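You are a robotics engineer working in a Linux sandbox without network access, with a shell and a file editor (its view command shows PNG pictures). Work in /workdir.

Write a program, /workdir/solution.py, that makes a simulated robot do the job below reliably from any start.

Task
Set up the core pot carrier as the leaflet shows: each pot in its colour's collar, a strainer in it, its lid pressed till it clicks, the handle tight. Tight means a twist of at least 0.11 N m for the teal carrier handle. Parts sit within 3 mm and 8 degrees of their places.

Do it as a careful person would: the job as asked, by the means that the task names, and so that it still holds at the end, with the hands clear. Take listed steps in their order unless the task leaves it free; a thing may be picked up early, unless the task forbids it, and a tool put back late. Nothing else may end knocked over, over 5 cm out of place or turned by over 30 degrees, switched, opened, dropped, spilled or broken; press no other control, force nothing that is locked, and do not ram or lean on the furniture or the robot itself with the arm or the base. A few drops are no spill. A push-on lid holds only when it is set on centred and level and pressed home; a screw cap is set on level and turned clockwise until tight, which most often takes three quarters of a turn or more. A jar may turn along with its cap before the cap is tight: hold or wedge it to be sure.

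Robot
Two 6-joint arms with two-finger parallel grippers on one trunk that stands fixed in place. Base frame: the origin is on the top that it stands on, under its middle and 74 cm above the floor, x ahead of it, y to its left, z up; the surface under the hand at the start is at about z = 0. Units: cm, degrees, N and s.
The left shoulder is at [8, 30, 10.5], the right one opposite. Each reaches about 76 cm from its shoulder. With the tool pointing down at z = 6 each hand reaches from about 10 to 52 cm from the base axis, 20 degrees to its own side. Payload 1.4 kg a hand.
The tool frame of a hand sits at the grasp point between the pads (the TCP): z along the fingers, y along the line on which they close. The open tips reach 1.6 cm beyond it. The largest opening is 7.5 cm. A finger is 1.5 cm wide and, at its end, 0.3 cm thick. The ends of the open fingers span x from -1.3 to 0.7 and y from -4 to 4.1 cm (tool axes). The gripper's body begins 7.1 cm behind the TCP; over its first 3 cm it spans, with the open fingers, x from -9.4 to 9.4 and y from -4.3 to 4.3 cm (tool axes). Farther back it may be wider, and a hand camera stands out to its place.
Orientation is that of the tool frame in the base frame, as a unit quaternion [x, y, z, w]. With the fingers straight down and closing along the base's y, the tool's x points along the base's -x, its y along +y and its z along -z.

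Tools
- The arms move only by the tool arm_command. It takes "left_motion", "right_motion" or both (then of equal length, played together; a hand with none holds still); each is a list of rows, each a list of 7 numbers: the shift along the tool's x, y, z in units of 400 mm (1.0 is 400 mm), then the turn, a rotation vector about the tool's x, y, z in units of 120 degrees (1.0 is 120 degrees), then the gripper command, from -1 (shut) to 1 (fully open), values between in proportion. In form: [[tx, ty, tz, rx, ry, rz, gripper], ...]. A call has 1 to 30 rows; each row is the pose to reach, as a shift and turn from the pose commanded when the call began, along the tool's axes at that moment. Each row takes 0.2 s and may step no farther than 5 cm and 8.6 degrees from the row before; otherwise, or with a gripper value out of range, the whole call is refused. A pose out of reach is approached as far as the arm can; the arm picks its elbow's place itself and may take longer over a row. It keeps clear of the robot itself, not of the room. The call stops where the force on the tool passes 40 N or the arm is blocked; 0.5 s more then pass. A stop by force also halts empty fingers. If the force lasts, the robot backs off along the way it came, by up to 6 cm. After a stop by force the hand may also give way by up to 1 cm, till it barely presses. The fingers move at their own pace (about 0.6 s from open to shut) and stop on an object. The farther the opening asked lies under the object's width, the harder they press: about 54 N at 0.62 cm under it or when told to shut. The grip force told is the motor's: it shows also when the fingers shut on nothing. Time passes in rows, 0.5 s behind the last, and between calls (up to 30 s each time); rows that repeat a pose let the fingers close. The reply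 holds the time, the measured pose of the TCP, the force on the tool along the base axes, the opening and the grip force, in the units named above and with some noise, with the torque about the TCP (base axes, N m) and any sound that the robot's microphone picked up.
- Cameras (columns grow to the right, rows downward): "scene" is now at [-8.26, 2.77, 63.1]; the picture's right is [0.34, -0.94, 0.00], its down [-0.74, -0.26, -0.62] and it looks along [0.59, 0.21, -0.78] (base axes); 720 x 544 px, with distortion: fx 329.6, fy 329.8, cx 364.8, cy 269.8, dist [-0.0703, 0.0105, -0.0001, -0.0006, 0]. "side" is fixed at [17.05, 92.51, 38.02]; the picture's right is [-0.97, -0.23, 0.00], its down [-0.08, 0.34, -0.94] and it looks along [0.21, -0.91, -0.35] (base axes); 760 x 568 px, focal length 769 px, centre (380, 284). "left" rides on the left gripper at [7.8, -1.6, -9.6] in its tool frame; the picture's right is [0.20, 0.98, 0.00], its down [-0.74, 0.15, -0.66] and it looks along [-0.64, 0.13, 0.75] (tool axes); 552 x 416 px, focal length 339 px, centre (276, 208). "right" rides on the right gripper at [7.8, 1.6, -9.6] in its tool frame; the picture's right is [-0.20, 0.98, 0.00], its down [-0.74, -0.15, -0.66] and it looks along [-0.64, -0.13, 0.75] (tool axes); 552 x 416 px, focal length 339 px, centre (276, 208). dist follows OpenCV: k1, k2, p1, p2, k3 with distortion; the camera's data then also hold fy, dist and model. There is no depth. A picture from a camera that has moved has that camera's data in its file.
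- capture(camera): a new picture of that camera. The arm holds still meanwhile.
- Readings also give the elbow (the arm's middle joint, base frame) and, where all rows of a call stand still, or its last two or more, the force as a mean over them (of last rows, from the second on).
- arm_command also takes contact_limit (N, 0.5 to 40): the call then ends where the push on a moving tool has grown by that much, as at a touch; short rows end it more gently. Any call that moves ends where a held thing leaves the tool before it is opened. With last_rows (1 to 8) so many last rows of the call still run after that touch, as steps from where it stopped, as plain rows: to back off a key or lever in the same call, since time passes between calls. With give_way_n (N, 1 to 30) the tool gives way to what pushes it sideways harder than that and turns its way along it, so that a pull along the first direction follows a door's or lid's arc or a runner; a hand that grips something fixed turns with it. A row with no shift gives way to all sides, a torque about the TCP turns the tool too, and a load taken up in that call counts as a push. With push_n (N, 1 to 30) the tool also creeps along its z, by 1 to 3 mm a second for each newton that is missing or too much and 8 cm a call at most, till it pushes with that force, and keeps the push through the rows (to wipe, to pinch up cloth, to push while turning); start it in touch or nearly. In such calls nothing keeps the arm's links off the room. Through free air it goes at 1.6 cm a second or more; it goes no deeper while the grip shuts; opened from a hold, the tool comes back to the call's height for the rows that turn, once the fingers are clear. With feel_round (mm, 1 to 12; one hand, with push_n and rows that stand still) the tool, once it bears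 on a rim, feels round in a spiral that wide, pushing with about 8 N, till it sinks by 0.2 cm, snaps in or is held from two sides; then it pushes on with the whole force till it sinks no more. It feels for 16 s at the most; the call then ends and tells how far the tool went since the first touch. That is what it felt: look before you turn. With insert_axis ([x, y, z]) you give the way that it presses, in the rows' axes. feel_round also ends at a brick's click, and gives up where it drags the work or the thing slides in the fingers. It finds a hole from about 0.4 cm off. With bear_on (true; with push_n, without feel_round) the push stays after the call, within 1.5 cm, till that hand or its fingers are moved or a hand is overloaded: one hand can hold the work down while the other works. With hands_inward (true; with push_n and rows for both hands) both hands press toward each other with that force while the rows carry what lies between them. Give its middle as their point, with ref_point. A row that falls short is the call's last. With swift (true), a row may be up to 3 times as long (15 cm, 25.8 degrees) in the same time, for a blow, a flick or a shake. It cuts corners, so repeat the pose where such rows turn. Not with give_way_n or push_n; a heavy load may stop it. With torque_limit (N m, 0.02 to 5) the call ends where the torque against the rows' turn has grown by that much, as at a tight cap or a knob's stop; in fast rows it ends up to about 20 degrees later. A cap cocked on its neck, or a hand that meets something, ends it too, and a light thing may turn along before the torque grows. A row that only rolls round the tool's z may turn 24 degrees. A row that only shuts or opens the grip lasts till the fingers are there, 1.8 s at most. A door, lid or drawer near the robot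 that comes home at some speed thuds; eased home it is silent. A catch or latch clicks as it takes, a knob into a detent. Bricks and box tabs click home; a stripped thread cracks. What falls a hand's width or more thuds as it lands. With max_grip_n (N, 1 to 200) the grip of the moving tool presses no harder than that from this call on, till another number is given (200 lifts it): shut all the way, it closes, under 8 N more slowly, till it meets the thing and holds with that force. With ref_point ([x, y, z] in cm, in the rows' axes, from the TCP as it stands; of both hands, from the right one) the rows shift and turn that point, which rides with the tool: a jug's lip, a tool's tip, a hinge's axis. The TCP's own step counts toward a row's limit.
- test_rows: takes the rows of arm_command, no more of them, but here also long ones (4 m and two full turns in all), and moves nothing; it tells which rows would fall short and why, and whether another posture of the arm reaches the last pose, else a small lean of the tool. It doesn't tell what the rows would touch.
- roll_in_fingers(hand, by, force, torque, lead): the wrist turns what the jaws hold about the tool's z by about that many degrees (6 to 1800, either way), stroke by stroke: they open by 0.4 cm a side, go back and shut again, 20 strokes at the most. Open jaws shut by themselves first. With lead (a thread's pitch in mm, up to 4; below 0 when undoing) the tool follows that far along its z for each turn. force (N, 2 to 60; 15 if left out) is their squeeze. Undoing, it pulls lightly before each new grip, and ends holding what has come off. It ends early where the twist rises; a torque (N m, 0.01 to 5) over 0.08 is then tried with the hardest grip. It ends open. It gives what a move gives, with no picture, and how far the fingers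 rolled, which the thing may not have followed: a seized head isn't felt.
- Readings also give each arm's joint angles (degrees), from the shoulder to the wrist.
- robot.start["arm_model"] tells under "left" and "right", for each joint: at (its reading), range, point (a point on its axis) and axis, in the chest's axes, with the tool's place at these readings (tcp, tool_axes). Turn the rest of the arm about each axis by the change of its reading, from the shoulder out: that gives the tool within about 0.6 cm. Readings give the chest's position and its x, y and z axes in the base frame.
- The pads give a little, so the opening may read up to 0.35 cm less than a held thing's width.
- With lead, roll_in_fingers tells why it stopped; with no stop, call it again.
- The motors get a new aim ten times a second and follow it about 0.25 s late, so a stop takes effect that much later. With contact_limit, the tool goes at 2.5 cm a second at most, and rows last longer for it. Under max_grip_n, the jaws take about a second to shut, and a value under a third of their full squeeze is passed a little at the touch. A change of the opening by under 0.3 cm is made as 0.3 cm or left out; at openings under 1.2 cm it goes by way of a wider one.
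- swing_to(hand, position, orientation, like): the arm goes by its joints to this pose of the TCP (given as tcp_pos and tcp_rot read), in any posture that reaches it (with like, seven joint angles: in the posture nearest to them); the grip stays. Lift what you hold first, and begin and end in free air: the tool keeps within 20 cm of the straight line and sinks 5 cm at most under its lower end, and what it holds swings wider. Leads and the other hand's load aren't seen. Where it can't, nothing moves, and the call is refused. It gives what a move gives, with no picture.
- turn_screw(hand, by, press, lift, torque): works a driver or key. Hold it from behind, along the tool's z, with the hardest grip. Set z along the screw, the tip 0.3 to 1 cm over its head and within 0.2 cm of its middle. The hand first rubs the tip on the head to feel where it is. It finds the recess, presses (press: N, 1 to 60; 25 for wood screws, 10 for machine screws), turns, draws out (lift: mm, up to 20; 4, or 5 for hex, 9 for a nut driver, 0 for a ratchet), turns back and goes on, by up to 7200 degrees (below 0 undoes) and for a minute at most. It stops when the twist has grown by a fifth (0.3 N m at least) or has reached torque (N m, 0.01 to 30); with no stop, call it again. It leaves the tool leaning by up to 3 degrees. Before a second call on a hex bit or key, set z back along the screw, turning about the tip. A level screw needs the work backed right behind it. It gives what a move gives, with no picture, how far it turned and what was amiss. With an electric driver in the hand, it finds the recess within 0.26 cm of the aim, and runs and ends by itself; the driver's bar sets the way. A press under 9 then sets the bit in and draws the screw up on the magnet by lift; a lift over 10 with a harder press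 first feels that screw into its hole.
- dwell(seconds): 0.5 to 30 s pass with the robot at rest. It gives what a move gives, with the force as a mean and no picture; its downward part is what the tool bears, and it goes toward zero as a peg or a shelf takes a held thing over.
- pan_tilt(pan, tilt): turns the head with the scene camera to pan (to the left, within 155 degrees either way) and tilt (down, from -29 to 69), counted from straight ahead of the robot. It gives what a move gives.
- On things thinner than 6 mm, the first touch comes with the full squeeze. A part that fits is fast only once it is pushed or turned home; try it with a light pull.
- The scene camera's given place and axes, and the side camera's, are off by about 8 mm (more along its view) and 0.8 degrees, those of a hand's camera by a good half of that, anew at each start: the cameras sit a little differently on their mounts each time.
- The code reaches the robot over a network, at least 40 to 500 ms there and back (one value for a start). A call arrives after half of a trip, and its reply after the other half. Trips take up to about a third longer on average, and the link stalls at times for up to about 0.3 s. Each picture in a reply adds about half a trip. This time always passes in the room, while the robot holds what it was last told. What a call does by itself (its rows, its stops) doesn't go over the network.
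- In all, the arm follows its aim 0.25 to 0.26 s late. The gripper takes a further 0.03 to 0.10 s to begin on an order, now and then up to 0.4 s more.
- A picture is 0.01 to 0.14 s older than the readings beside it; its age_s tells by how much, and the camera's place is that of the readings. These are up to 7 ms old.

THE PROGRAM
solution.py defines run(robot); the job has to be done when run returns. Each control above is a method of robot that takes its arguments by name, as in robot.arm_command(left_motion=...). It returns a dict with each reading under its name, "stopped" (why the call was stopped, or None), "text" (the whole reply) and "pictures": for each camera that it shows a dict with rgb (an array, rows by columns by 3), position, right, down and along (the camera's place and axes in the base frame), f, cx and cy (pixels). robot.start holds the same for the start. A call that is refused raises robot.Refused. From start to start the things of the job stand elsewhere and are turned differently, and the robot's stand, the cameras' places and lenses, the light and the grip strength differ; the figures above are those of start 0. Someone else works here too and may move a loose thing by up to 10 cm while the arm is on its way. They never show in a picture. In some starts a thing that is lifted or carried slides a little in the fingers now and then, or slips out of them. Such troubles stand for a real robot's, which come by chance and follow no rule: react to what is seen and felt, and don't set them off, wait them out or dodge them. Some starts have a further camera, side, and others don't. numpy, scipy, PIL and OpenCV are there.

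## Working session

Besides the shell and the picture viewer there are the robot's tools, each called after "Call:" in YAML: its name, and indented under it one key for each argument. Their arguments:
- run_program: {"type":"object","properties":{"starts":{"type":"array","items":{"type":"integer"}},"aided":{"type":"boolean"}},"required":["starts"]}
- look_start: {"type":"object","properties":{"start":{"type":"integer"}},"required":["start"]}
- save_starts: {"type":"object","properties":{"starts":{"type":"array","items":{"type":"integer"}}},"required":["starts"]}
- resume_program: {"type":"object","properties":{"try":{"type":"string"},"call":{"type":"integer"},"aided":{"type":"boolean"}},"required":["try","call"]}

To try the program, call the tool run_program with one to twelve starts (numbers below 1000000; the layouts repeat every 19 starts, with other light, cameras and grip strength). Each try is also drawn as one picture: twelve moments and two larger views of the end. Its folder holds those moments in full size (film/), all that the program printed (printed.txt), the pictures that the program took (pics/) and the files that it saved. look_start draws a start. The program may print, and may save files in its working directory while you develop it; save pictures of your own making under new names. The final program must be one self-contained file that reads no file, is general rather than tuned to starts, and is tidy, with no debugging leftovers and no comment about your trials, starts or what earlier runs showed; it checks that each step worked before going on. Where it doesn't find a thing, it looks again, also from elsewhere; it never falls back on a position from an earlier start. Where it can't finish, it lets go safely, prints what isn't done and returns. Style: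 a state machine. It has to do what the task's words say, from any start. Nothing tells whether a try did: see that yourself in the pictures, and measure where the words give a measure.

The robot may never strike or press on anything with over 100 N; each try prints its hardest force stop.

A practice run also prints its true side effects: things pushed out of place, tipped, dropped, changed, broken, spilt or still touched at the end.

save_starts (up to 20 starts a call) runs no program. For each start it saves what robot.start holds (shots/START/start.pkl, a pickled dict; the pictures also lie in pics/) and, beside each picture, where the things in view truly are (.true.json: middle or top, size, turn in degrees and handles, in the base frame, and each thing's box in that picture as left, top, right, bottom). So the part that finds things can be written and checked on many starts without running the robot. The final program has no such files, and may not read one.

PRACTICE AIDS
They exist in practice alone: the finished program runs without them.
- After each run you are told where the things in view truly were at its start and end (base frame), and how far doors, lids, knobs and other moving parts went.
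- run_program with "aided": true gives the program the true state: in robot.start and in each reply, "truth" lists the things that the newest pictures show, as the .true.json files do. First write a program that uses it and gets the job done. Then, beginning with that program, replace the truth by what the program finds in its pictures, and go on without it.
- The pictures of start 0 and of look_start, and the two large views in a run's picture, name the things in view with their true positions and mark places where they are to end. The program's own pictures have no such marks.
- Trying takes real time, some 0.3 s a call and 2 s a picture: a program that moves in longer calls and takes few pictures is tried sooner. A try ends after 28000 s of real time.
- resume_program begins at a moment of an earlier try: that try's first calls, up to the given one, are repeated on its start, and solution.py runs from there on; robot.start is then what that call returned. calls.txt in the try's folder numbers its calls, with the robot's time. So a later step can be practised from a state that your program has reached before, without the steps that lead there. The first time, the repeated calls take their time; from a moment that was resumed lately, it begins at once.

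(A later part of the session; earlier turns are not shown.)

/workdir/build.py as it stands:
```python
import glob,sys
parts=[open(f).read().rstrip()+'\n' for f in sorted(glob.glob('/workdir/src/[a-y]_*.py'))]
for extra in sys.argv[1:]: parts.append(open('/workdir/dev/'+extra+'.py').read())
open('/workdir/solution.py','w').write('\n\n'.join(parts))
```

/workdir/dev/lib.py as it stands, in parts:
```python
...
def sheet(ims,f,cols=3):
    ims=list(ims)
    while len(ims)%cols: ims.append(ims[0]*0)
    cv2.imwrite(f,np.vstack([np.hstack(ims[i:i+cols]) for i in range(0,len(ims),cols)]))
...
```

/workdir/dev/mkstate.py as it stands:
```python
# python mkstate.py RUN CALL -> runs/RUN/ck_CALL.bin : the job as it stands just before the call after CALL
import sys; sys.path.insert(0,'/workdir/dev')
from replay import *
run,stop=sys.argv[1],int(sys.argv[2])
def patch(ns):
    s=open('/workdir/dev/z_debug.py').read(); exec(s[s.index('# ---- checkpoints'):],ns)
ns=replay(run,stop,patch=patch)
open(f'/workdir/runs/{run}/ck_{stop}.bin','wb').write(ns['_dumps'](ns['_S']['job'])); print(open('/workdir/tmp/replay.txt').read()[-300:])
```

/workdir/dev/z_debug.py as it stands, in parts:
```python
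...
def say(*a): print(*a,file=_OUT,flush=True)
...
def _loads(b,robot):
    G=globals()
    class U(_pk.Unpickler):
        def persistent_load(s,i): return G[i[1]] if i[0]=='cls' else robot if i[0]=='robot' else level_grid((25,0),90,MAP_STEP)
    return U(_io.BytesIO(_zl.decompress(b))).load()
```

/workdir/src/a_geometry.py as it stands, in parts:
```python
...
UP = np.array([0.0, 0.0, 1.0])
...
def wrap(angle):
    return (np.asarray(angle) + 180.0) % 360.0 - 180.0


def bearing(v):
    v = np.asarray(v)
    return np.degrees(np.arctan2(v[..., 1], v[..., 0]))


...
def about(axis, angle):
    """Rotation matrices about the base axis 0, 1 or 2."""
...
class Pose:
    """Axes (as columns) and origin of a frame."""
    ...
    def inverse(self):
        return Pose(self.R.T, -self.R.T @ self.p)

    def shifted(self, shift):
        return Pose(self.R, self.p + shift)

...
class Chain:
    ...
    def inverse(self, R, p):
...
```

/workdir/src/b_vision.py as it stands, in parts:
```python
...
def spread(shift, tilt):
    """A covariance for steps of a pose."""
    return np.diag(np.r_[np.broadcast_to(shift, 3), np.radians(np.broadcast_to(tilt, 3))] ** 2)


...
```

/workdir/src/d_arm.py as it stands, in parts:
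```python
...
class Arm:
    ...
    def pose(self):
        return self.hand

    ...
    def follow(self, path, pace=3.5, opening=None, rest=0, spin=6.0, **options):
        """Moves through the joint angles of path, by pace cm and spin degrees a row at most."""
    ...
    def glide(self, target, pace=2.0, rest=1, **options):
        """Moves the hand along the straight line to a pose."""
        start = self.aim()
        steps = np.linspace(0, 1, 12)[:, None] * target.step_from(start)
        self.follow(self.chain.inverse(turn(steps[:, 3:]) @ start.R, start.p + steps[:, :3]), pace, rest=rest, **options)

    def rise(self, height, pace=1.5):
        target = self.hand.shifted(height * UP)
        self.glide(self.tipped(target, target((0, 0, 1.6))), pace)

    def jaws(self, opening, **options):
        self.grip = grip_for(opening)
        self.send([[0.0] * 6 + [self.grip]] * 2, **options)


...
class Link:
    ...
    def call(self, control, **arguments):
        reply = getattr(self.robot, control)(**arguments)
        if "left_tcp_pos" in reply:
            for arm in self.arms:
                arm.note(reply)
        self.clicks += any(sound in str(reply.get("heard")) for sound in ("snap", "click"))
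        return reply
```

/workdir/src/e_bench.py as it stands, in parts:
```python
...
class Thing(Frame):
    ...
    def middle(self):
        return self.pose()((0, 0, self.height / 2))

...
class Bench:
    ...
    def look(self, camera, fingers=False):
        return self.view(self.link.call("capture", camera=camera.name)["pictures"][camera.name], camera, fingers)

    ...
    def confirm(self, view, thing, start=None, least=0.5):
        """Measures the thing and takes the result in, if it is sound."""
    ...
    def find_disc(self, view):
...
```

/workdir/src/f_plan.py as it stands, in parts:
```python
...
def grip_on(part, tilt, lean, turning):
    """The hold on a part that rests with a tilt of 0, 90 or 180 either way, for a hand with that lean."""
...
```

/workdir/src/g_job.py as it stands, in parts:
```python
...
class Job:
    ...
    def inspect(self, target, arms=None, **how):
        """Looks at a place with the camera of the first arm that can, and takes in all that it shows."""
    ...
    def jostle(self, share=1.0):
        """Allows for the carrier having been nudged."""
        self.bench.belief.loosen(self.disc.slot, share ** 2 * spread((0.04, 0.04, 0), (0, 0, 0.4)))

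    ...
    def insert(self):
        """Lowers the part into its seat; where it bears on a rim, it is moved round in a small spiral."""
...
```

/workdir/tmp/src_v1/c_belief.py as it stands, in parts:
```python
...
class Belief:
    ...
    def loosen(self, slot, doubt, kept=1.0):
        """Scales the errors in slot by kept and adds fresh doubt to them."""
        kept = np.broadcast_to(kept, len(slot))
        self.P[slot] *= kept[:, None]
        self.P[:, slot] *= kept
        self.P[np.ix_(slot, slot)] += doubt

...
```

View /workdir/tmp/a.png

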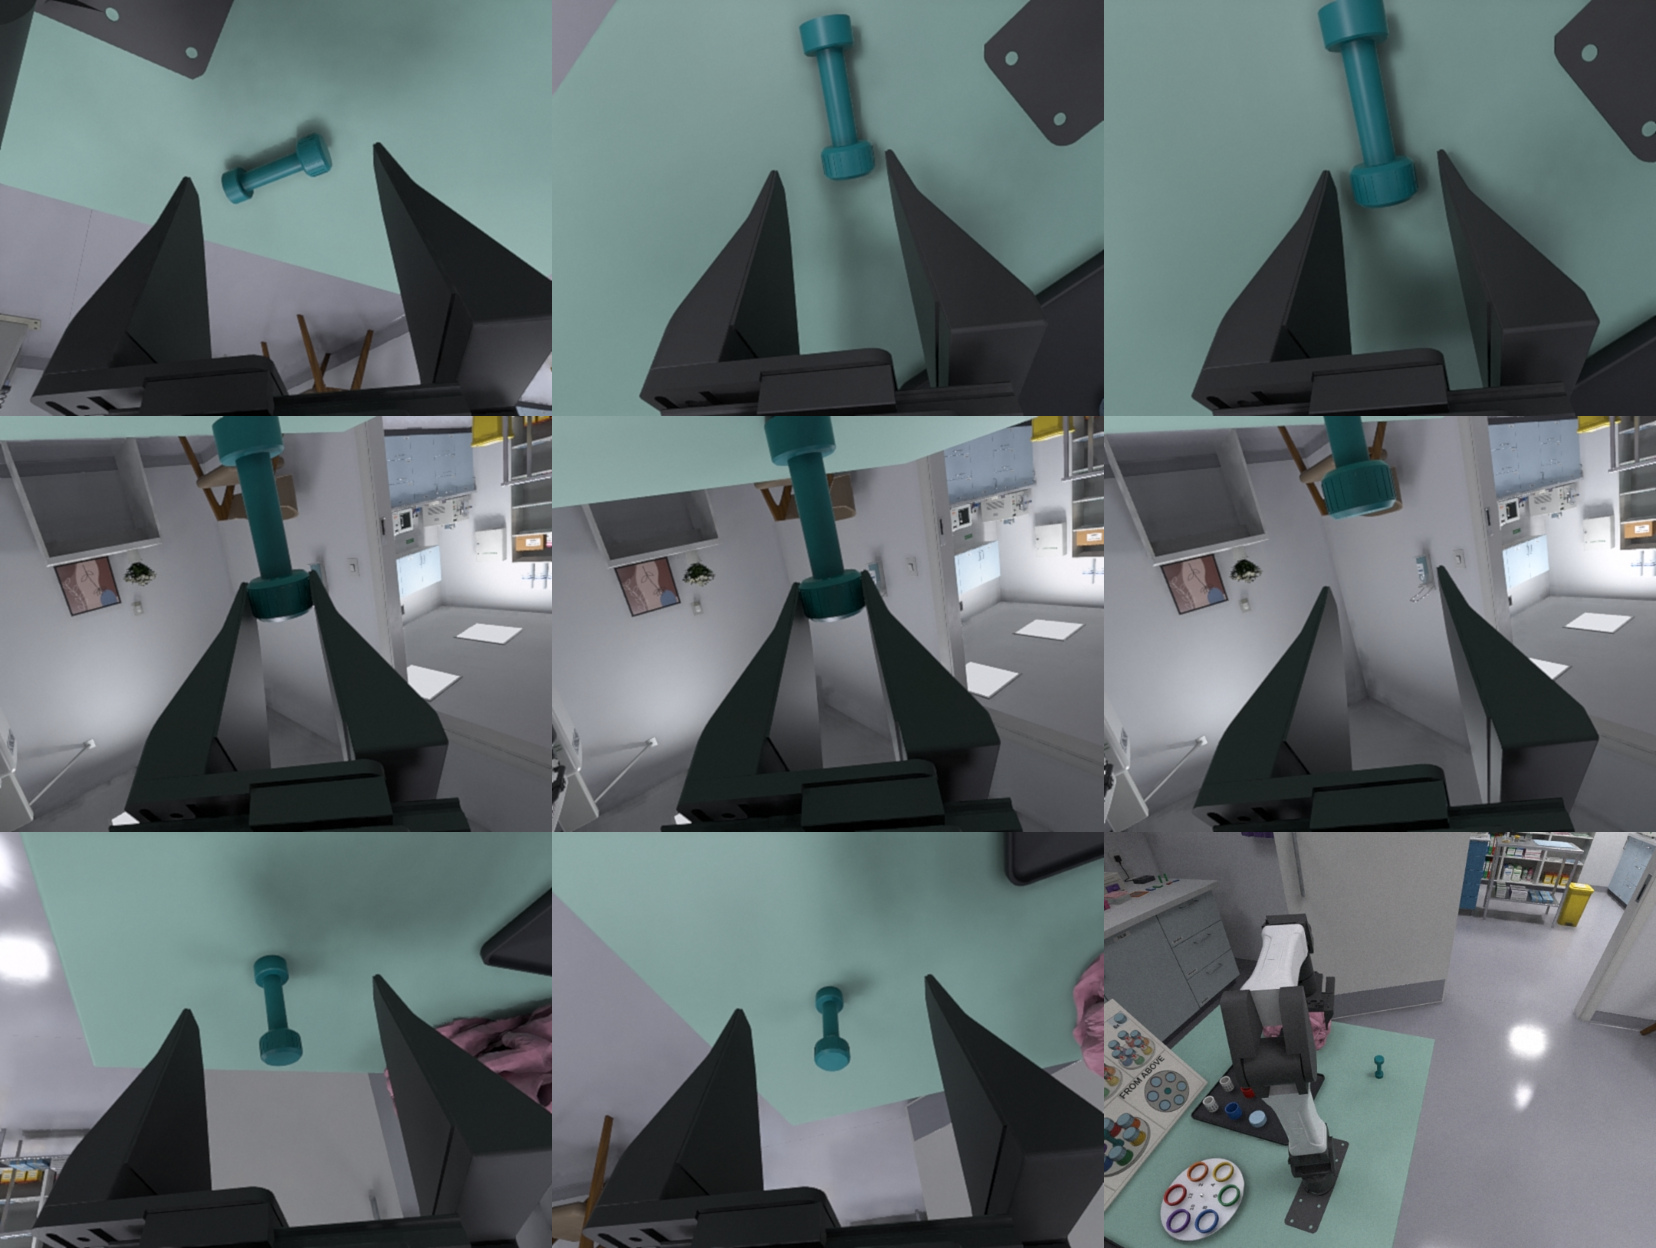

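```bash
cd /workdir && python - <<'EOF'
import sys; sys.path.insert(0,'dev')
from lib import *
import glob
fs=sorted(glob.glob('runs/011_start8/pics/*.png')); fs=[f for f in fs if '/000' not in f]
ims=[cv2.resize(cv2.imread(f),(552,416)) for f in fs[6:9]]
sheet(ims,'tmp/a.png',3)
EOF
for s in 0 9; do echo == $s; sed -n '/EXAMINE/,$p' runs/011_start$s/notes.txt | grep -v "pic \|CHOOSE"| cut -c1-190 | head -48; done
```

```text
== 0
EXAMINE t47 handle
  #23 t51.6 arm l n16 [14.68 56.72 19.94] F [ 0.9 -0.7 -1.2] Tz 0.09 w 7.49 g 0.0   
  #24 t55.6 arm r n16 [ 13.16 -13.47  10.14] F [0.9 1.2 0.3] Tz 0.0 w 7.49 g 0.1   
      ok  disc sup 0.76/754 chi 11 step [-0.22  0.62  0.64] [ 0.7 -0.1  0.2] at [36.29 14.11 -0.01] tilt 0.0
APPROACH t56 handle right -> [13.4 -1.2  0. ] cost 4.4 take [ 67. -31. 107. 152.   5.   8.] lean 29 leave [ 40.  19. 132. 196. -59.  71.]
  #26 t59.0 arm r n5 [ 14.32 -11.8    6.45] F [ 0.2 -0.3  0.5] Tz -0.01 w 4.39 g 0.1   
      ok  disc sup 0.67/647 chi 0 step [ 0.01 -0.02  0.06] [ 0.1 -0.  -0. ] at [36.28 14.18 -0.01] tilt 0.0
      ok  handle sup 0.71/226 chi 2 step [ 0.08  0.17 -0.12] [ 0.3 -0.1  0. ] at [18.08 -5.87  1.3 ] tilt 88.8
GRASP t59 handle
  #28 t61.4 arm r n5 [ 14.18 -11.91   2.37] F [-0.1 -0.3  1.1] Tz 0.0 w 4.39 g 0.1   
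      ok  handle sup 0.75/183 chi 1 step [ 0.11  0.19 -0.09] [ 0.4 -0.2  0.1] at [18.07 -5.84  1.25] tilt 89.0
  #30 t64.2 arm r n2 [ 14.07 -11.97   2.22] F [-0.4 -0.4  0.8] Tz 0.02 w 2.5 g 22.2   
  #31 t65.8 arm r n4 [ 14.14 -11.86   6.17] F [ 0.   0.5 -1.7] Tz 0.01 w 2.5 g 21.6   
SET_DOWN t66 handle
  #32 t71.3 arm r n24 [14.11 -1.86 11.23] F [-0.1 -0.1 -0.4] Tz 0.0 w 2.5 g 21.7   
      ok  handle sup 0.65/117 chi 0 step [ 0.07 -0.02  0.26] [0.3 0.3 0. ] at [13.44 -1.27  3.98] tilt 0.1 loc [-5.96  0.    4.34]
  #34 t73.7 arm r n5 [14.09 -1.79  7.95] F [-2.2 -0.8  0. ] Tz -0.04 w 2.5 g 21.3   
      ok  handle sup 0.64/116 chi 0 step [ 0.09 -0.04  0.27] [ 0.   0.1 -0. ] at [13.42 -1.2   0.67] tilt 0.2 loc [-5.96  0.    4.33]
  #36 t75.9 arm r n4 [14.06 -1.74  7.34] F [-0.1 -0.5  0.3] Tz -0.03 w 2.5 g 21.4   
  #37 t77.3 arm r n2 [14.02 -1.73  7.23] F [-0.7  0.  -0.2] Tz 0.03 w 4.39 g 0.0   
  #38 t78.8 arm r n4 [14.01 -1.67 11.19] F [ 0.5 -0.1 -0.8] Tz -0.01 w 4.39 g 0.1   
      ok  handle sup 0.86/167 chi 1 step [ 0.03  0.01 -0.3 ] [-0.5 -0.4 -0. ] at [13.51 -1.19 -0.  ] tilt 0.0
APPROACH t79 handle left -> centre cost 2.1 take [-77.  21.  99. 180.   0.   3.] lean 0 leave [-22.  21.  95. 180.  -0. -52.]
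  #40 t83.9 arm r n19 [ 32.84 -37.64  19.92] F [ 3.2 -1.3  3. ] Tz -0.03 w 4.39 g 0.0   
  #41 t90.1 arm l n27 [13.38 -1.11 11.56] F [-0.4 -0.8  0.7] Tz -0.03 w 4.39 g 0.0   
      BAD handle sup 0.09/205 chi 1 step [ 0.15  0.06 -0.13] [0.1 0.  0.1] at [13.51 -1.19 -0.  ] tilt 0.0
      BAD handle sup 0.60/218 chi 4 step [ 1.02 -0.9   0.07] [-0.3  0.7  0. ] at [13.51 -1.19 -0.  ] tilt 0.0
      BAD handle sup 0.09/205 chi 1 step [ 0.15  0.06 -0.13] [0.1 0.  0.1] at [13.51 -1.19 -0.  ] tilt 0.0
      ok  lid sup 0.97/80 chi 22 step [ 0.64 -0.79  0.12] [-1.1  0.1 -0.3] at [30.42 -3.91  0.37] tilt 0.0
      BAD handle sup 0.19/233 chi 2 step [ 0.02  0.27 -0.33] [ 4.5  2.4 -1.9] at [13.37  0.03  1.32] tilt 90.0
SEARCH t90 handle
  #43 t97.3 arm l n26 [14.66 56.65 20.14] F [2.3 3.5 4.1] Tz 0.06 w 4.39 g 0.0   
  #44 t101.9 arm r n19 [ 10.09 -10.11  14.07] F [1.1 1.9 3. ] Tz 0.02 w 7.39 g 0.3   
      BAD handle sup 0.38/276 chi 8 step [-0.47 -1.3   0.56] [10.5 -4.   0.5] at [13.64 -1.74  1.32] tilt 90.0
SEARCH t102 handle
  #46 t107.0 arm r n18 [ 32.78 -37.68  20.12] F [ 3.8 -0.8  4. ] Tz 0.03 w 7.39 g 0.1   
  #47 t108.5 pan r n0 [ 32.78 -37.69  20.1 ] F [0.8 0.5 0.3] Tz 0.01 w 7.39 g 0.2   
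  #48 t109.7 dwe r n0 [ 32.78 -37.69  20.1 ] F [ 0.8 -0.1  1.5] Tz 0.04 w 7.39 g 0.1   
EXAMINE t110 handle
  #50 t115.8 arm r n19 [12.52 -6.63 11.58] F [0.6 1.5 1.1] Tz -0.01 w 7.39 g 0.1   
      BAD handle sup 0.31/255 chi 2 step [ 0.11 -0.18 -0.32] [ 4.2 -1.4 -0.8] at [16.09  5.01  1.32] tilt 90.0
      BAD handle sup 0.31/256 chi 2 step [ 0.12 -0.14 -0.37] [ 4.1 -1.4 -0.8] at [16.11  4.85  1.32] tilt 90.0
SEARCH t116 handle
  #52 t121.1 arm r n18 [ 33.03 -37.66  20.14] F [ 3.8 -2.4  4.1] Tz 0.08 w 7.39 g 0.1   
  #53 t126.7 arm l n24 [17.75  9.04 14.07] F [-2.2  2.  -1.8] Tz 0.03 w 7.39 g 0.0   
      BAD disc sup 0.84/488 chi 38 step [ 0.21 -0.55  0.06] [-0.5 -0.2 -0.2] at [36.36 13.92 -0.02] tilt 0.0
      BAD disc sup 0.85/488 chi 38 step [ 0.21 -0.55  0.06] [-0.5 -0.2 -0.2] at [36.36 13.92 -0.02] tilt 0.0
      ok  disc sup 0.83/487 chi 1 step [ 0.29 -0.14  0.06] [-0.2 -0.1 -0.2] at [36.56 13.41  0.  ] tilt 0.0
== 9
EXAMINE t44 handle
  #23 t48.2 arm r n17 [ 28.8  -46.29  19.89] F [ 2.2 -0.2  2. ] Tz 0.06 w 7.49 g 0.0   
  #24 t52.5 arm r n18 [  5.6  -42.58  10.2 ] F [-0.8 -1.4  1.2] Tz 0.02 w 7.49 g 0.1   
APPROACH t52 handle right -> [  7. -62.   0.] cost 3.7 take [-134.  -35.  104.  171.  -28.  -70.] lean 29 leave [-121.   24.  129.  198.  -58.   69.]
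  #26 t60.0 arm r n27 [ -0.93 -42.77   6.1 ] F [-1.  -1.5  0.9] Tz 0.0 w 4.39 g 0.0   
      ok  handle sup 0.69/227 chi 1 step [-0.03 -0.07 -0.01] [ 0.4  0.3 -1.1] at [  2.46 -49.12   1.28] tilt 88.7
GRASP t60 handle
  #28 t62.1 arm r n5 [ -1.11 -43.21   2.83] F [-0.5 -0.3  3.4] Tz 0.01 w 4.39 g 0.1   
      ok  handle sup 0.74/180 chi 5 step [ 0.08 -0.14 -0.17] [-0.  -0.  -0.1] at [  2.7  -49.02   1.33] tilt 88.9
  #30 t64.9 arm r n2 [ -0.78 -42.86   2.52] F [-0.2 -0.3  0.7] Tz -0.02 w 2.52 g 20.9   
  #31 t66.4 arm r n4 [ -0.63 -42.62   6.32] F [ 1.  -0.7 -1.9] Tz -0.01 w 2.52 g 20.6   
SET_DOWN t66 handle
  #32 t70.3 arm r n16 [  5.45 -50.3   18.65] F [-0.2  1.6  0. ] Tz 0.06 w 2.52 g 21.1   
  #33 t74.3 arm r n16 [  6.12 -61.57  10.88] F [-0.7  0.3  0.6] Tz 0.0 w 2.5 g 26.6   
      ok  handle sup 0.54/129 chi 4 step [0.02 0.24 0.13] [ 2.  -1.1  0.1] at [  7.02 -61.73   3.97] tilt 2.3 loc [-5.5  -0.21  4.25]
  #35 t76.6 arm r n5 [  6.3  -61.55   7.64] F [0.1 0.  0.4] Tz -0.02 w 2.5 g 27.1   
      ok  handle sup 0.54/130 chi 0 step [ 0.02 -0.   -0.07] [ 0.4 -0.1 -0. ] at [  7.12 -61.83   0.7 ] tilt 0.9 loc [-5.54 -0.22  4.29]
  #37 t78.7 arm r n4 [  6.18 -61.57   7.19] F [0.5 1.  1.7] Tz 0.03 w 2.5 g 26.6   
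  #38 t80.1 arm r n2 [  6.23 -61.55   7.1 ] F [ 1.  -0.4  1.7] Tz -0.01 w 4.39 g 0.1   
  #39 t81.6 arm r n4 [  6.18 -61.57  11.01] F [ 0.5 -0.1 -1.4] Tz 0.01 w 4.39 g 0.1   
      ok  handle sup 0.75/174 chi 2 step [ 0.05 -0.   -0.28] [1.  1.3 0. ] at [  7.07 -61.94  -0.  ] tilt 0.0
APPROACH t82 handle right -> centre cost 2.0 take [-88.  21.  99. 180.   0.   2.] lean 0 leave [ 34.  -4.  99. 180.  -0. -56.]
  #41 t88.0 arm r n23 [  7.06 -61.8   11.27] F [-0.6 -6.9  1. ] Tz 0.02 w 4.39 g 0.1   
      ok  handle sup 0.65/210 chi 5 step [ 0.18 -0.29 -0.09] [0.2 0.7 0.1] at [  7.13 -62.03  -0.  ] tilt 0.0
GRASP t88 handle
  #43 t90.1 arm r n5 [  7.28 -61.85   7.4 ] F [-0.2  1.9  1. ] Tz 0.03 w 4.39 g 0.1   
      ok  handle sup 0.74/223 chi 2 step [ 0.05 -0.07 -0.11] [0.6 0.6 0.1] at [  7.14 -62.07  -0.  ] tilt 0.0
  #45 t93.1 arm r n2 [  7.29 -61.84   7.26] F [-0.4  1.2 -0.8] Tz 0.03 w 2.52 g 21.2   
  #46 t94.6 arm r n4 [  7.28 -61.98  11.21] F [ 1.2  1.3 -1.2] Tz -0.03 w 2.52 g 21.6   
CARRY t95 handle
  #47 t98.7 arm r n16 [ 29.29 -43.2   13.05] F [-2.9  2.3 -2.7] Tz -0.02 w 2.52 g 21.9   
  #48 t102.6 arm r n16 [ 26.79 -20.64  13.55] F [0.5 0.3 0.8] Tz -0.01 w 2.52 g 20.9   
      ok  disc sup 0.98/348 chi 6 step [-0.22  0.03  0.04] [0.  0.3 0.1] at [ 26.73 -20.24   0.  ] tilt 0.0
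      ok  handle sup 0.68/174 chi 3 step [ 0.22 -0.02 -0.04] [-0.1 -1.7 -0. ] at [ 27.02 -20.58   6.47] tilt 1.7 loc [-0.11 -0.19  7.1 ] miss [ 0.29 -0.34]
ALIGN t103 handle
  #50 t104.9 arm r n5 [ 26.71 -20.34  10.44] F [ 0.  -0.5  0.3] Tz -0.03 w 2.52 g 21.2   
      ok  disc sup 0.97/343 chi 3 step [-0.02 -0.05  0.  ] [ 0.1  0.1 -0.2] at [ 26.73 -20.23   0.  ] tilt 0.0
      ok  handle sup 0.71/173 chi 0 step [ 0.02  0.11 -0.19] [ 0.  -0.1 -0. ] at [ 26.63 -20.15   3.3 ] tilt 0.0 loc [-0.13 -0.2   7.16] miss [-0.11  0.08]
  #52 t106.7 arm r n2 [ 26.77 -20.44   9.71] F [ 0.1  0.4 -0.3] Tz 0.0 w 2.52 g 21.2   
      ok  disc sup 0.98/345 chi 1 step [-0.   -0.04  0.02] [ 0.1  0.1 -0.1] at [ 26.74 -20.22   0.  ] tilt 0.0
      ok  handle sup 0.73/174 chi 0 step [ 0.01  0.07 -0.13] [-0. -0. -0.] at [ 26.68 -20.24   2.54] tilt 0.1 loc [-0.15 -0.2   7.19] miss [-0.06 -0.02]
PROBE insert
  #54 t109.0 arm r n5 [ 26.72 -20.38   9.23] F [0.6 0.3 0. ] Tz 0.01 w 2.52 g 21.1   
   cmd 2.0 foot [-0.03  0.01  2.04]
   seen [-0.05  0.12  1.9 ] 0.7047842617692619
  #56 t111.2 arm r n5 [ 26.81 -20.39   9.04] F [-0.2  0.3  3.6] Tz -0.02 w 2.5 g 20.9   
   cmd 1.7 foot [0.08 0.01 1.85]
   seen [-0.02  0.05  1.79] 0.7098096726257677
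```

View /workdir/tmp/a.png

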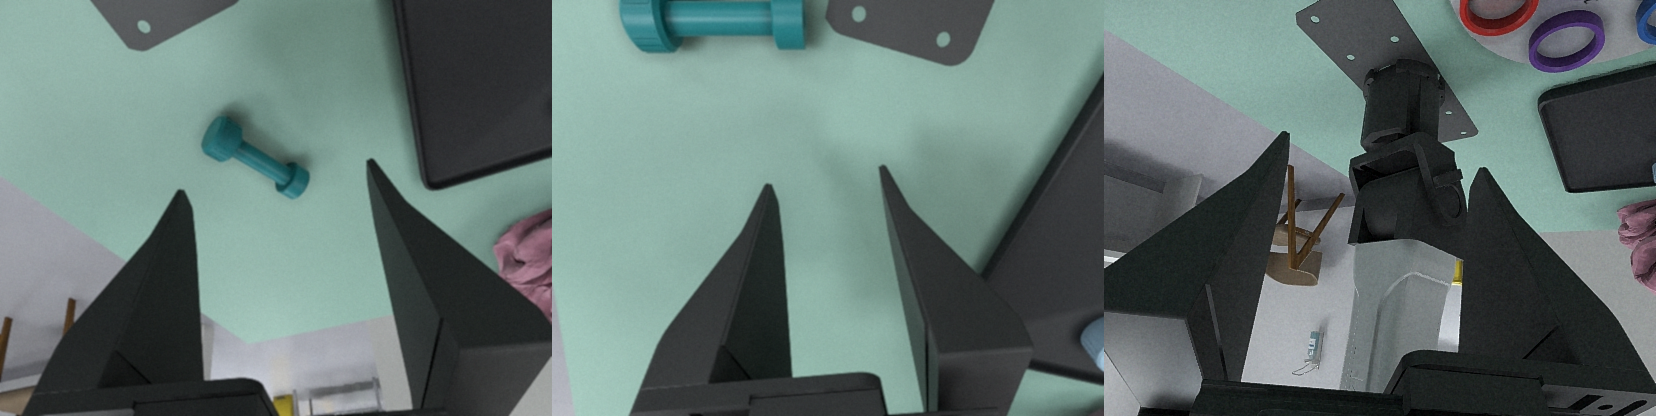

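```bash
cd /workdir && sed -n '/PROBE/,$p' runs/011_start9/notes.txt | grep -v "pic \|CHOOSE"| cut -c1-220 ; grep -c PROBE runs/011_start0/notes.txt
```

```text
PROBE insert
  #54 t109.0 arm r n5 [ 26.72 -20.38   9.23] F [0.6 0.3 0. ] Tz 0.01 w 2.52 g 21.1   
   cmd 2.0 foot [-0.03  0.01  2.04]
   seen [-0.05  0.12  1.9 ] 0.7047842617692619
  #56 t111.2 arm r n5 [ 26.81 -20.39   9.04] F [-0.2  0.3  3.6] Tz -0.02 w 2.5 g 20.9   
   cmd 1.7 foot [0.08 0.01 1.85]
   seen [-0.02  0.05  1.79] 0.7098096726257677
  #58 t113.3 arm r n5 [ 26.8  -20.32   9.  ] F [0.  0.2 4.5] Tz -0.04 w 2.5 g 21.0   
   cmd 1.4 foot [0.07 0.09 1.81]
   seen [-0.03  0.1   1.8 ] 0.7287874887155932
  #60 t115.4 arm r n5 [ 26.82 -20.37   8.98] F [-0.2  1.2  7.7] Tz -0.02 w 2.5 g 26.2   
   cmd 1.1 foot [0.11 0.03 1.79]
   seen [-0.01  0.04  1.79] 0.7394974287166152
  #62 t117.5 arm r n5 [ 26.82 -20.37   8.95] F [ 0.3  2.  10.1] Tz -0.01 w 2.5 g 26.5   
   cmd 0.8 foot [0.15 0.05 1.76]
   seen [0.04 0.02 1.82] 0.5637844884118368
   mode limit
  #64 t123.1 arm r n16 [ 26.69 -20.31   8.94] F [1.2 0.2 4.7] Tz 0.09 w 2.47 g 26.0   
  #65 t127.6 arm r n15 [ 26.69 -20.22   8.92] F [2.7 0.6 6.9] Tz 0.06 w 2.5 g 27.3   
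   turned -119.83159237762885
  #66 t128.9 arm r n3 [ 26.69 -20.2    8.96] F [2.1 1.9 1. ] Tz 0.02 w 2.5 g 27.4   
  #67 t130.2 arm r n2 [ 26.67 -20.22   8.96] F [-0.8 -0.1 -0.9] Tz -0.01 w 4.01 g 0.1   
  #68 t134.0 arm r n15 [ 26.6  -20.24   8.77] F [0.3 0.1 0.2] Tz -0.03 w 4.01 g 0.0   
  #69 t137.9 arm r n16 [ 26.76 -20.42   8.95] F [ 0.9  0.1 -0.2] Tz -0.02 w 4.01 g 0.0   
      ok  disc sup 0.96/331 chi 1 step [-0.09  0.06  0.02] [ 0.1  0.  -0.1] at [ 26.66 -20.17   0.  ] tilt 0.0
      ok  centre handle sup 0.73/223 chi 0 step [ 0.01  0.05 -0.03] [-0.2  0.2  0. ] at [ 26.67 -20.16   1.82] tilt 0.1 loc [-0.01 -0.    1.82]
   disc yaw -161.6182543425225 handle [-0.01 -0.    1.82] 0.14730984512009287
  #71 t139.4 arm r n2 [ 26.63 -20.33   9.14] F [2.3 1.6 0.7] Tz 0.0 w 4.01 g 0.0   
  #72 t141.3 arm r n2 [ 26.77 -20.33   9.1 ] F [-1.7  0.4 -1.3] Tz 0.03 w 2.5 g 21.2   
  #73 t147.1 arm r n15 [ 26.7  -20.28   9.02] F [-0.9  0.1  5.9] Tz 0.05 w 2.47 g 21.0   
  #74 t150.8 arm r n15 [ 26.69 -20.2    9.01] F [1.3 1.8 4.9] Tz 0.07 w 2.47 g 20.8   
   turned -120.02224406911674
  #75 t152.1 arm r n3 [ 26.66 -20.17   9.04] F [-2.   0.  -1.7] Tz -0.01 w 2.47 g 20.6   
  #76 t153.5 arm r n2 [ 26.62 -20.12   9.08] F [-2.4 -0.2 -0.9] Tz 0.02 w 3.98 g 0.1   
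  #77 t157.2 arm r n15 [ 26.63 -20.16   9.13] F [-0.5 -1.  -1.3] Tz -0.06 w 3.98 g 0.1   
  #78 t161.1 arm r n16 [ 26.66 -20.28   9.26] F [2.3 1.4 0. ] Tz -0.03 w 3.98 g 0.1   
      ok  disc sup 0.97/325 chi 0 step [0.   0.03 0.02] [0. 0. 0.] at [ 26.67 -20.14   0.  ] tilt 0.0
      ok  centre handle sup 0.73/223 chi 0 step [ 0.01  0.04 -0.09] [0.1 0.1 0. ] at [ 26.67 -20.13   1.8 ] tilt 0.2 loc [-0.01 -0.01  1.8 ]
   disc yaw -161.60475096225312 handle [-0.01 -0.01  1.8 ] 0.16818852106016377
  #80 t162.7 arm r n2 [ 26.74 -20.26   9.2 ] F [1.7 2.5 0.7] Tz 0.01 w 3.98 g 0.0   
  #81 t164.6 arm r n2 [ 26.76 -20.19   9.19] F [0.6 0.6 1.1] Tz -0.01 w 2.5 g 21.9   
  #82 t170.6 arm r n16 [ 26.76 -20.23   9.1 ] F [ 0.1 -0.3  3.9] Tz 0.07 w 2.52 g 21.8   
  #83 t176.3 arm r n15 [ 26.75 -20.2    9.04] F [1.3 0.6 5.5] Tz 0.03 w 2.5 g 21.7   
   turned -119.54759451259636
  #84 t177.7 arm r n3 [ 26.76 -20.19   9.09] F [-2.1 -0.2 -0.6] Tz 0.03 w 2.5 g 21.2   
  #85 t179.0 arm r n2 [ 26.71 -20.14   9.11] F [-1.3 -0.7 -0.5] Tz -0.03 w 4.01 g 0.0   
  #86 t182.9 arm r n15 [ 26.69 -20.15   9.08] F [3.6 2.7 1.5] Tz -0.06 w 4.01 g 0.1   
  #87 t186.9 arm r n16 [ 26.58 -20.27   9.21] F [ 1.3  0.7 -0.4] Tz -0.03 w 4.01 g 0.0   
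      ok  disc sup 0.96/326 chi 0 step [-0.04  0.03  0.  ] [0. 0. 0.] at [ 26.63 -20.11   0.  ] tilt 0.0
      ok  centre handle sup 0.74/222 chi 0 step [ 0.01  0.04 -0.11] [0. 0. 0.] at [ 26.63 -20.1    1.75] tilt 0.2 loc [-0.01 -0.01  1.75]
   disc yaw -161.59214724921023 handle [-0.01 -0.01  1.75] 0.18235778759621077
  #89 t188.4 arm r n2 [ 26.68 -20.28   9.09] F [-1.1 -0.2 -1. ] Tz -0.05 w 4.01 g 0.0   
  #90 t190.7 arm r n2 [ 26.76 -20.16   9.08] F [0.3 0.2 0.5] Tz 0.06 w 2.5 g 21.5   
  #91 t194.6 arm r n16 [ 26.8  -20.2    8.98] F [-0.6  0.5  6.3] Tz 0.07 w 2.5 g 21.5   
  #92 t198.3 arm r n15 [ 26.78 -20.22   8.97] F [1.7 1.2 5.8] Tz 0.05 w 2.47 g 21.0   
   turned -119.66535355945581
  #93 t199.7 arm r n3 [ 26.68 -20.09   9.02] F [ 0.2 -2.8 -0.8] Tz 0.03 w 2.47 g 20.4   
  #94 t201.0 arm r n2 [ 26.58 -20.02   9.04] F [-0.9 -1.4 -0.6] Tz 0.01 w 3.96 g 0.1   
  #95 t204.7 arm r n15 [ 26.49 -20.03   9.12] F [-2.2 -0.6 -0.4] Tz -0.01 w 3.96 g 0.1   
  #96 t208.7 arm r n16 [ 26.57 -20.16   9.19] F [0.9 0.1 0.9] Tz -0.01 w 3.96 g 0.0   
      ok  disc sup 0.96/321 chi 0 step [ 0.03 -0.    0.02] [ 0.  0. -0.] at [ 26.66 -20.11   0.  ] tilt 0.0
      ok  centre handle sup 0.75/221 chi 0 step [ 0.01  0.03 -0.09] [-0.   0.1  0. ] at [ 26.66 -20.09   1.71] tilt 0.2 loc [-0.01 -0.01  1.71]
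   disc yaw -161.59547315765082 handle [-0.01 -0.01  1.71] 0.20597532335999708
  #98 t210.2 arm r n2 [ 26.68 -20.23   9.06] F [0.5 1.1 0.2] Tz -0.03 w 3.96 g 0.1   
  #99 t212.2 arm r n2 [ 26.78 -20.22   8.99] F [-1.1 -0.6 -0.2] Tz -0.05 w 2.47 g 21.0   
  #100 t218.1 arm r n16 [ 26.74 -20.21   8.9 ] F [-3.8 -1.5  4.2] Tz 0.07 w 2.47 g 20.7   
  #101 t222.2 arm r n15 [ 26.71 -20.19   8.89] F [3.3 0.9 7.5] Tz 0.1 w 2.5 g 21.3   
   turned -120.1399094761881
  #102 t223.5 arm r n3 [ 26.65 -20.12   8.91] F [-1.1 -1.1 -0.1] Tz 0.0 w 2.5 g 21.2   
  #103 t224.9 arm r n2 [ 26.49 -20.18   8.95] F [-1.5 -0.8 -0.8] Tz -0.01 w 3.98 g 0.0   
  #104 t228.8 arm r n16 [ 26.44 -20.09   8.88] F [-1.5 -1.2 -1.4] Tz -0.01 w 3.98 g 0.0   
  #105 t232.7 arm r n16 [ 26.44 -20.2    9.11] F [1.5 0.3 0.6] Tz 0.0 w 3.98 g 0.0   
      ok  disc sup 0.96/328 chi 0 step [-0.02  0.01  0.02] [0. 0. 0.] at [ 26.64 -20.1    0.  ] tilt 0.0
      ok  centre handle sup 0.74/215 chi 0 step [ 0.01  0.03 -0.08] [ 0.  0. -0.] at [ 26.65 -20.08   1.68] tilt 0.2 loc [-0.01 -0.02  1.68]
   disc yaw -161.56300467417245 handle [-0.01 -0.02  1.68] 0.2116436331567802
  #107 t234.4 arm r n2 [ 26.6  -20.33   9.  ] F [-1.2  0.  -1.2] Tz -0.01 w 3.98 g 0.0   
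  #108 t236.3 arm r n2 [ 26.75 -20.28   9.01] F [-0.7 -0.2 -0.4] Tz 0.03 w 2.5 g 21.1   
  #109 t240.3 arm r n16 [ 26.66 -20.23   8.9 ] F [0.6 1.5 5.9] Tz 0.06 w 2.52 g 21.9   
  #110 t244.5 arm r n15 [ 26.67 -20.17   8.9 ] F [3.5 0.7 8.1] Tz 0.04 w 2.5 g 21.9   
   turned -120.25550614350723
  #111 t245.8 arm r n3 [ 26.63 -20.12   8.92] F [-2.1 -0.3  0.6] Tz -0.03 w 2.5 g 21.5   
  #112 t247.1 arm r n2 [ 26.61 -20.02   8.91] F [-0.9 -0.5 -0.1] Tz 0.02 w 4.01 g 0.1   
  #113 t251.0 arm r n16 [ 26.57 -20.12   8.95] F [ 0.  -0.9 -0.2] Tz -0.05 w 4.01 g 0.0   
  #114 t254.9 arm r n16 [ 26.46 -20.19   9.01] F [1.  0.2 0.5] Tz -0.01 w 4.01 g 0.0   
      ok  disc sup 0.95/327 chi 0 step [-0.01  0.01  0.01] [ 0.  0. -0.] at [ 26.63 -20.1    0.  ] tilt 0.0
      ok  centre handle sup 0.73/219 chi 0 step [ 0.01  0.03 -0.08] [ 0. -0.  0.] at [ 26.64 -20.08   1.64] tilt 0.2 loc [-0.02 -0.02  1.64]
   disc yaw -161.59372056115245 handle [-0.02 -0.02  1.64] 0.20173763469079778
  #116 t256.6 arm r n2 [ 26.64 -20.25   8.92] F [-1.  -0.1  0.1] Tz 0.0 w 4.01 g 0.0   
  #117 t258.5 arm r n2 [ 26.72 -20.19   8.95] F [-0.5 -0.7  0.2] Tz 0.04 w 2.47 g 21.1   
  #118 t262.4 arm r n16 [ 26.69 -20.19   8.86] F [-3.4 -1.6  2.1] Tz 0.05 w 2.5 g 20.9   
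  #119 t266.1 arm r n15 [ 26.69 -20.19   8.83] F [2.2 1.4 6.7] Tz 0.09 w 2.47 g 27.3   
   turned -119.93003142020987
  #120 t267.5 arm r n3 [ 26.64 -20.1    8.89] F [ 0.4 -0.4  0. ] Tz 0.02 w 2.47 g 26.6   
  #121 t268.8 arm r n2 [ 26.64 -20.1    8.88] F [ 0.3 -0.2  0.5] Tz 0.02 w 3.96 g 0.1   
  #122 t272.5 arm r n15 [ 26.45 -20.1    8.86] F [3.8 2.7 2.2] Tz -0.05 w 3.96 g 0.0   
  #123 t276.5 arm r n16 [ 26.54 -20.12   8.85] F [0.8 1.  0.3] Tz -0.01 w 3.96 g 0.2   
      ok  disc sup 0.95/323 chi 0 step [-0.02 -0.02  0.  ] [0. 0. 0.] at [ 26.61 -20.12   0.  ] tilt 0.0
      ok  centre handle sup 0.75/200 chi 0 step [ 0.    0.03 -0.09] [-0.  0.  0.] at [ 26.62 -20.1    1.59] tilt 0.2 loc [-0.02 -0.02  1.59]
   disc yaw -161.58310755581957 handle [-0.02 -0.02  1.59] 0.2097253574907426
  #125 t278.1 arm r n2 [ 26.62 -20.21   8.89] F [1.  0.7 0. ] Tz 0.0 w 3.96 g 0.1   
  #126 t280.0 arm r n2 [ 26.72 -20.28   8.98] F [0.6 0.6 1. ] Tz 0.01 w 2.5 g 21.4   
  #127 t284.5 arm r n15 [ 26.65 -20.26   8.88] F [-0.3  0.7  7.2] Tz 0.02 w 2.5 g 21.4   
  #128 t289.9 arm r n15 [ 26.62 -20.1    8.84] F [3.8 0.9 6.8] Tz 0.07 w 2.47 g 20.9   
   turned -119.92991796306902
  #129 t291.2 arm r n3 [ 26.62 -20.18   8.89] F [-1.6  0.1 -0.1] Tz 0.0 w 2.47 g 21.2   
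  #130 t292.3 arm r n2 [ 26.61 -20.18   8.89] F [ 0.   0.1 -0.7] Tz -0.06 w 3.98 g 0.0   
  #131 t296.2 arm r n16 [ 26.46 -20.2    8.81] F [-1.5 -1.4 -2. ] Tz -0.03 w 3.98 g 0.1   
  #132 t300.2 arm r n16 [ 26.49 -20.28   8.94] F [-1.4 -0.6 -1.6] Tz -0.03 w 3.98 g 0.1   
      ok  disc sup 0.95/325 chi 0 step [ 0.   -0.01  0.  ] [ 0.   0.  -0.1] at [ 26.62 -20.13   0.  ] tilt 0.0
      ok  centre handle sup 0.77/194 chi 0 step [ 0.    0.02 -0.07] [-0.1  0.   0. ] at [ 26.62 -20.11   1.55] tilt 0.2 loc [-0.02 -0.02  1.55]
   disc yaw -161.6376070023057 handle [-0.02 -0.02  1.55] 0.23873096733543275
  #134 t302.1 arm r n4 [ 26.35 -20.26  13.  ] F [-0.4 -0.5 -0.9] Tz 0.02 w 3.98 g 0.1   
  #135 t306.3 arm r n17 [ 18.41 -20.62  12.06] F [0.5 1.  0.7] Tz 0.0 w 7.49 g 0.1   
      ok  disc sup 0.91/616 chi 8 step [ 0.16 -0.18  0.  ] [-0.1  0.1 -0.3] at [ 26.67 -20.21   0.  ] tilt 0.0
END t306
0
```

```bash
cd /workdir && tail -8 runs/011_start9/calls.txt | cut -c1-160; cat dev/p1.py; python dev/mkstate.py 011_start9 133
```

```text
130 292.3 s arm_command
131 296.2 s arm_command
132 300.2 s arm_command
133 300.4 s capture
134 302.1 s arm_command
135 306.3 s arm_command
136 306.6 s capture
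137 307.1 s capture
def run(robot):
    try:
        job=_loads(open('/workdir/runs/008_start1/ck_414.bin','rb').read(),robot); _S['job']=job
        B=job.bench; arm=job.arms[1]
        arm.rise(2)
        for k,c in enumerate(COLOURS):
            lid=B.seated('lid',c); grip=hold(1.8,12)
            st=job.planner.stance(arm,all_round(lid.pose().p),grip,0.0,[p for p in B.parts if p.berth==c],lift=3)
            say('LID',c,lid.pose().p,st.cost)
            job.travel(arm,st.hand.shifted(3*UP),0.0)
            v=B.look(arm.camera); B.find_disc(v); B.confirm(v,lid)
            h=st.hand.shifted(lid.pose().p-st.part.p)
            arm.glide(h.shifted(0.4*UP),1.0,rest=1)
            v=B.look(arm.camera); B.find_disc(v); B.confirm(v,lid)
            try:
                if k<2:
                    for d in np.arange(0,1.9,0.2):
                        r=arm.glide(h.shifted(-d*UP),1.0,rest=1)
                        if 'click' in r['text'] or arm.force[2]>33: break
                elif k<4:
                    ax=(arm.hand.R.T@-UP).tolist()
                    for f in (8,16,28):
                        r=arm.send([[0.]*6+[arm.grip]]*10,push_n=f,insert_axis=ax)
                        if 'click' in r['text']: break
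                else:
                    arm.glide(h.shifted(-2.0*UP),0.3,contact_limit=30)
            except Stopped as e: say('stopped',e)
            except robot.Refused as e: pass
            v=B.look(arm.camera); B.find_disc(v)
            arm.rise(3,rest=1)
            B.belief.loosen(lid.slot,spread((0.1,0.1,0.4),2))
            v=B.look(arm.camera); B.find_disc(v); B.confirm(v,lid)
        job.overview(job.disc.pose().p)
        v=B.look(B.scene)
        px=patches(v.like('teal')*v.clear>0.5,30); P=[v.on_level(p.mean(0),1.4) for p in px]; say(P,[len(p) for p in px])
        P=[p for p in P if span(p,(25,-35,0))<25][0]
        for how in (dict(distance=20,lowest=7),dict(roll=60,lean=5,distance=20,lowest=7),dict(roll=-60,lean=5,distance=20,lowest=7),dict(roll=110,lean=20,distance=20,lowest=7),dict(roll=-110,lean=20,distance=20,lowest=7)):
            job.inspect(arm,P,**how); say('CAM',_S['pic'],arm.camera.pose().R.tolist(),arm.camera.pose().p.tolist())
        open('ck_end.bin','wb').write(_dumps(job))
    except BaseException:
        say(_tb.format_exc()); print(_tb.format_exc()[-300:])
    finally: _pk.dump(_LOG,open('log.pkl','wb'))
, line 20, in f
    if s.k>=len(s.L) or s.k>s.stop: raise End('log end')
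                                    ^^^^^^^^^^^^^^^^^^^^
replay.End: log end

 pass_through
  File "sol", line 835, in send
  File "sol", line 1986, in _c
  File "sol", line 906, in call
  File "/workdir/dev/replay.py", line 20, in f
    if s.k>=len(s.L) or s.k>s.stop: raise End('log end')
                                    ^^^^^^^^^^^^^^^^^^^^
replay.End: log end

END t300
```

```bash
cd /workdir && cat > dev/p4.py <<'EOF'
def _swing(job,start,a0,a1,push,spin=4,**opt):
    arm=job.move.arm; pivot=job.disc.pose().p
    R=about(2,np.linspace(a0,a1,13))
    arm.follow(arm.chain.inverse(R@start.R,pivot+R@(start.p-pivot)-push*UP),spin=spin,**opt)
def run(robot):
    try:
        self=job=_loads(open('/workdir/runs/011_start9/ck_133.bin','rb').read(),robot); _S['job']=job
        b=job.bench; arm=job.move.arm; part=job.part; stops=0
        for k in range(7):
            start=Pose(self.move.leave.part.R,part.pose().p)@grip_on(part,0,0,False)
            arm.glide(start,0.5); arm.jaws(0,max_grip_n=25)
            try:
                if MODE=='over':
                    for a in np.arange(0,120,15): _swing(self,start,-a,-a-15,0.9,rest=2); say('      at',float(wrap(bearing(arm.hand.R[:,1])-bearing(start.R[:,1]))))
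                else: arm.glide(start.shifted(-0.9*UP),0.5,rest=0); _swing(self,start,0,-120,0.9,spin=4.7,rest=0,torque_limit=MODE)
            except Stopped as e: say('   STOP',e); stops+=1; self.link.call('dwell',seconds=0.6)
            a=float(wrap(bearing(arm.hand.R[:,1])-bearing(start.R[:,1]))); say('   turned',a)
            _swing(self,start,a,a,0.0,rest=2)
            arm.jaws(4.0)
            _swing(self,start,a,0,0.0,spin=8,rest=1)
            v=b.look(arm.camera); self.jostle(8); b.find_disc(v); b.belief.loosen(part.slot,spread((0.02,0.02,0.2),0.5)); b.confirm(v,part)
            say('   disc yaw',bearing(self.disc.pose().R[:,0]),'handle',part.local.p,part.tilt)
            if stops>=3: break
        arm.rise(4); self.inspect(self.disc.middle(),[arm],distance=22,lean=30)
    except BaseException:
        say(_tb.format_exc()); print(_tb.format_exc()[-300:])
    finally: _pk.dump(_LOG,open('log.pkl','wb'))
MODE='over'
EOF
python build.py z_debug p4
```

```text
(no output)
```

Call:
resume_program:
  try: "011_start9"
  call: 133
  aided: true

```text
start 9: the program ran to its end; ended at 486 s after 101 calls; force stops 0; side effects: none; picture: runs/012_start9/film.png
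truly, at the start (base frame, cm): carrier disc middle [27.7, -19.6, 1.1], turned 110.0 degrees; red core pot middle [33.3, -45.4, 1.9], turned -93.0 degrees; white core strainer middle [40.0, -45.8, 2.2], turned -93.0 degrees; orange core pot middle [32.8, 10.8, 1.9], turned -90.0 degrees; white core strainer middle [39.5, 10.8, 2.2], turned -90.0 degrees; yellow core pot middle [32.8, -2.8, 1.9], turned -90.0 degrees; white core strainer middle [39.5, -2.8, 2.2], turned -90.0 degrees; white core strainer middle [39.6, -52.6, 2.2], turned -93.0 degrees; blue core pot middle [33.7, -38.6, 1.9], turned -93.0 degrees; white core strainer middle [40.4, -39.0, 2.2], turned -93.0 degrees; purple core pot middle [32.8, 4.0, 1.9], turned -90.0 degrees; white core strainer middle [39.5, 4.0, 2.2], turned -90.0 degrees; pale blue pot lid middle [26.6, -45.0, 1.3], turned -93.0 degrees; pale blue pot lid middle [26.1, 10.8, 1.3], turned -90.0 degrees; pale blue pot lid middle [26.1, -2.8, 1.3], turned -90.0 degrees; pale blue pot lid middle [26.2, -51.8, 1.3], turned -93.0 degrees
truly, at the end (base frame, cm): carrier disc middle [27.7, -19.6, 1.1], turned 110.0 degrees; red core pot middle [33.3, -45.4, 1.9], turned -93.0 degrees; white core strainer middle [40.0, -45.8, 2.2], turned -93.0 degrees; orange core pot middle [32.8, 10.8, 1.9], turned -90.0 degrees; white core strainer middle [39.5, 10.8, 2.2], turned -90.0 degrees; yellow core pot middle [32.8, -2.8, 1.9], turned -90.0 degrees; white core strainer middle [39.5, -2.8, 2.2], turned -90.0 degrees; white core strainer middle [39.6, -52.6, 2.2], turned -93.0 degrees; blue core pot middle [33.7, -38.6, 1.9], turned -93.0 degrees; white core strainer middle [40.4, -39.0, 2.2], turned -93.0 degrees; purple core pot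 middle [32.8, 4.0, 1.9], turned -90.0 degrees; white core strainer middle [39.5, 4.0, 2.2], turned -90.0 degrees; pale blue pot lid middle [26.6, -45.0, 1.3], turned -93.0 degrees; pale blue pot lid middle [26.1, 10.8, 1.3], turned -90.0 degrees; pale blue pot lid middle [26.1, -2.8, 1.3], turned -90.0 degrees; pale blue pot lid middle [26.2, -51.8, 1.3], turned -93.0 degrees
```

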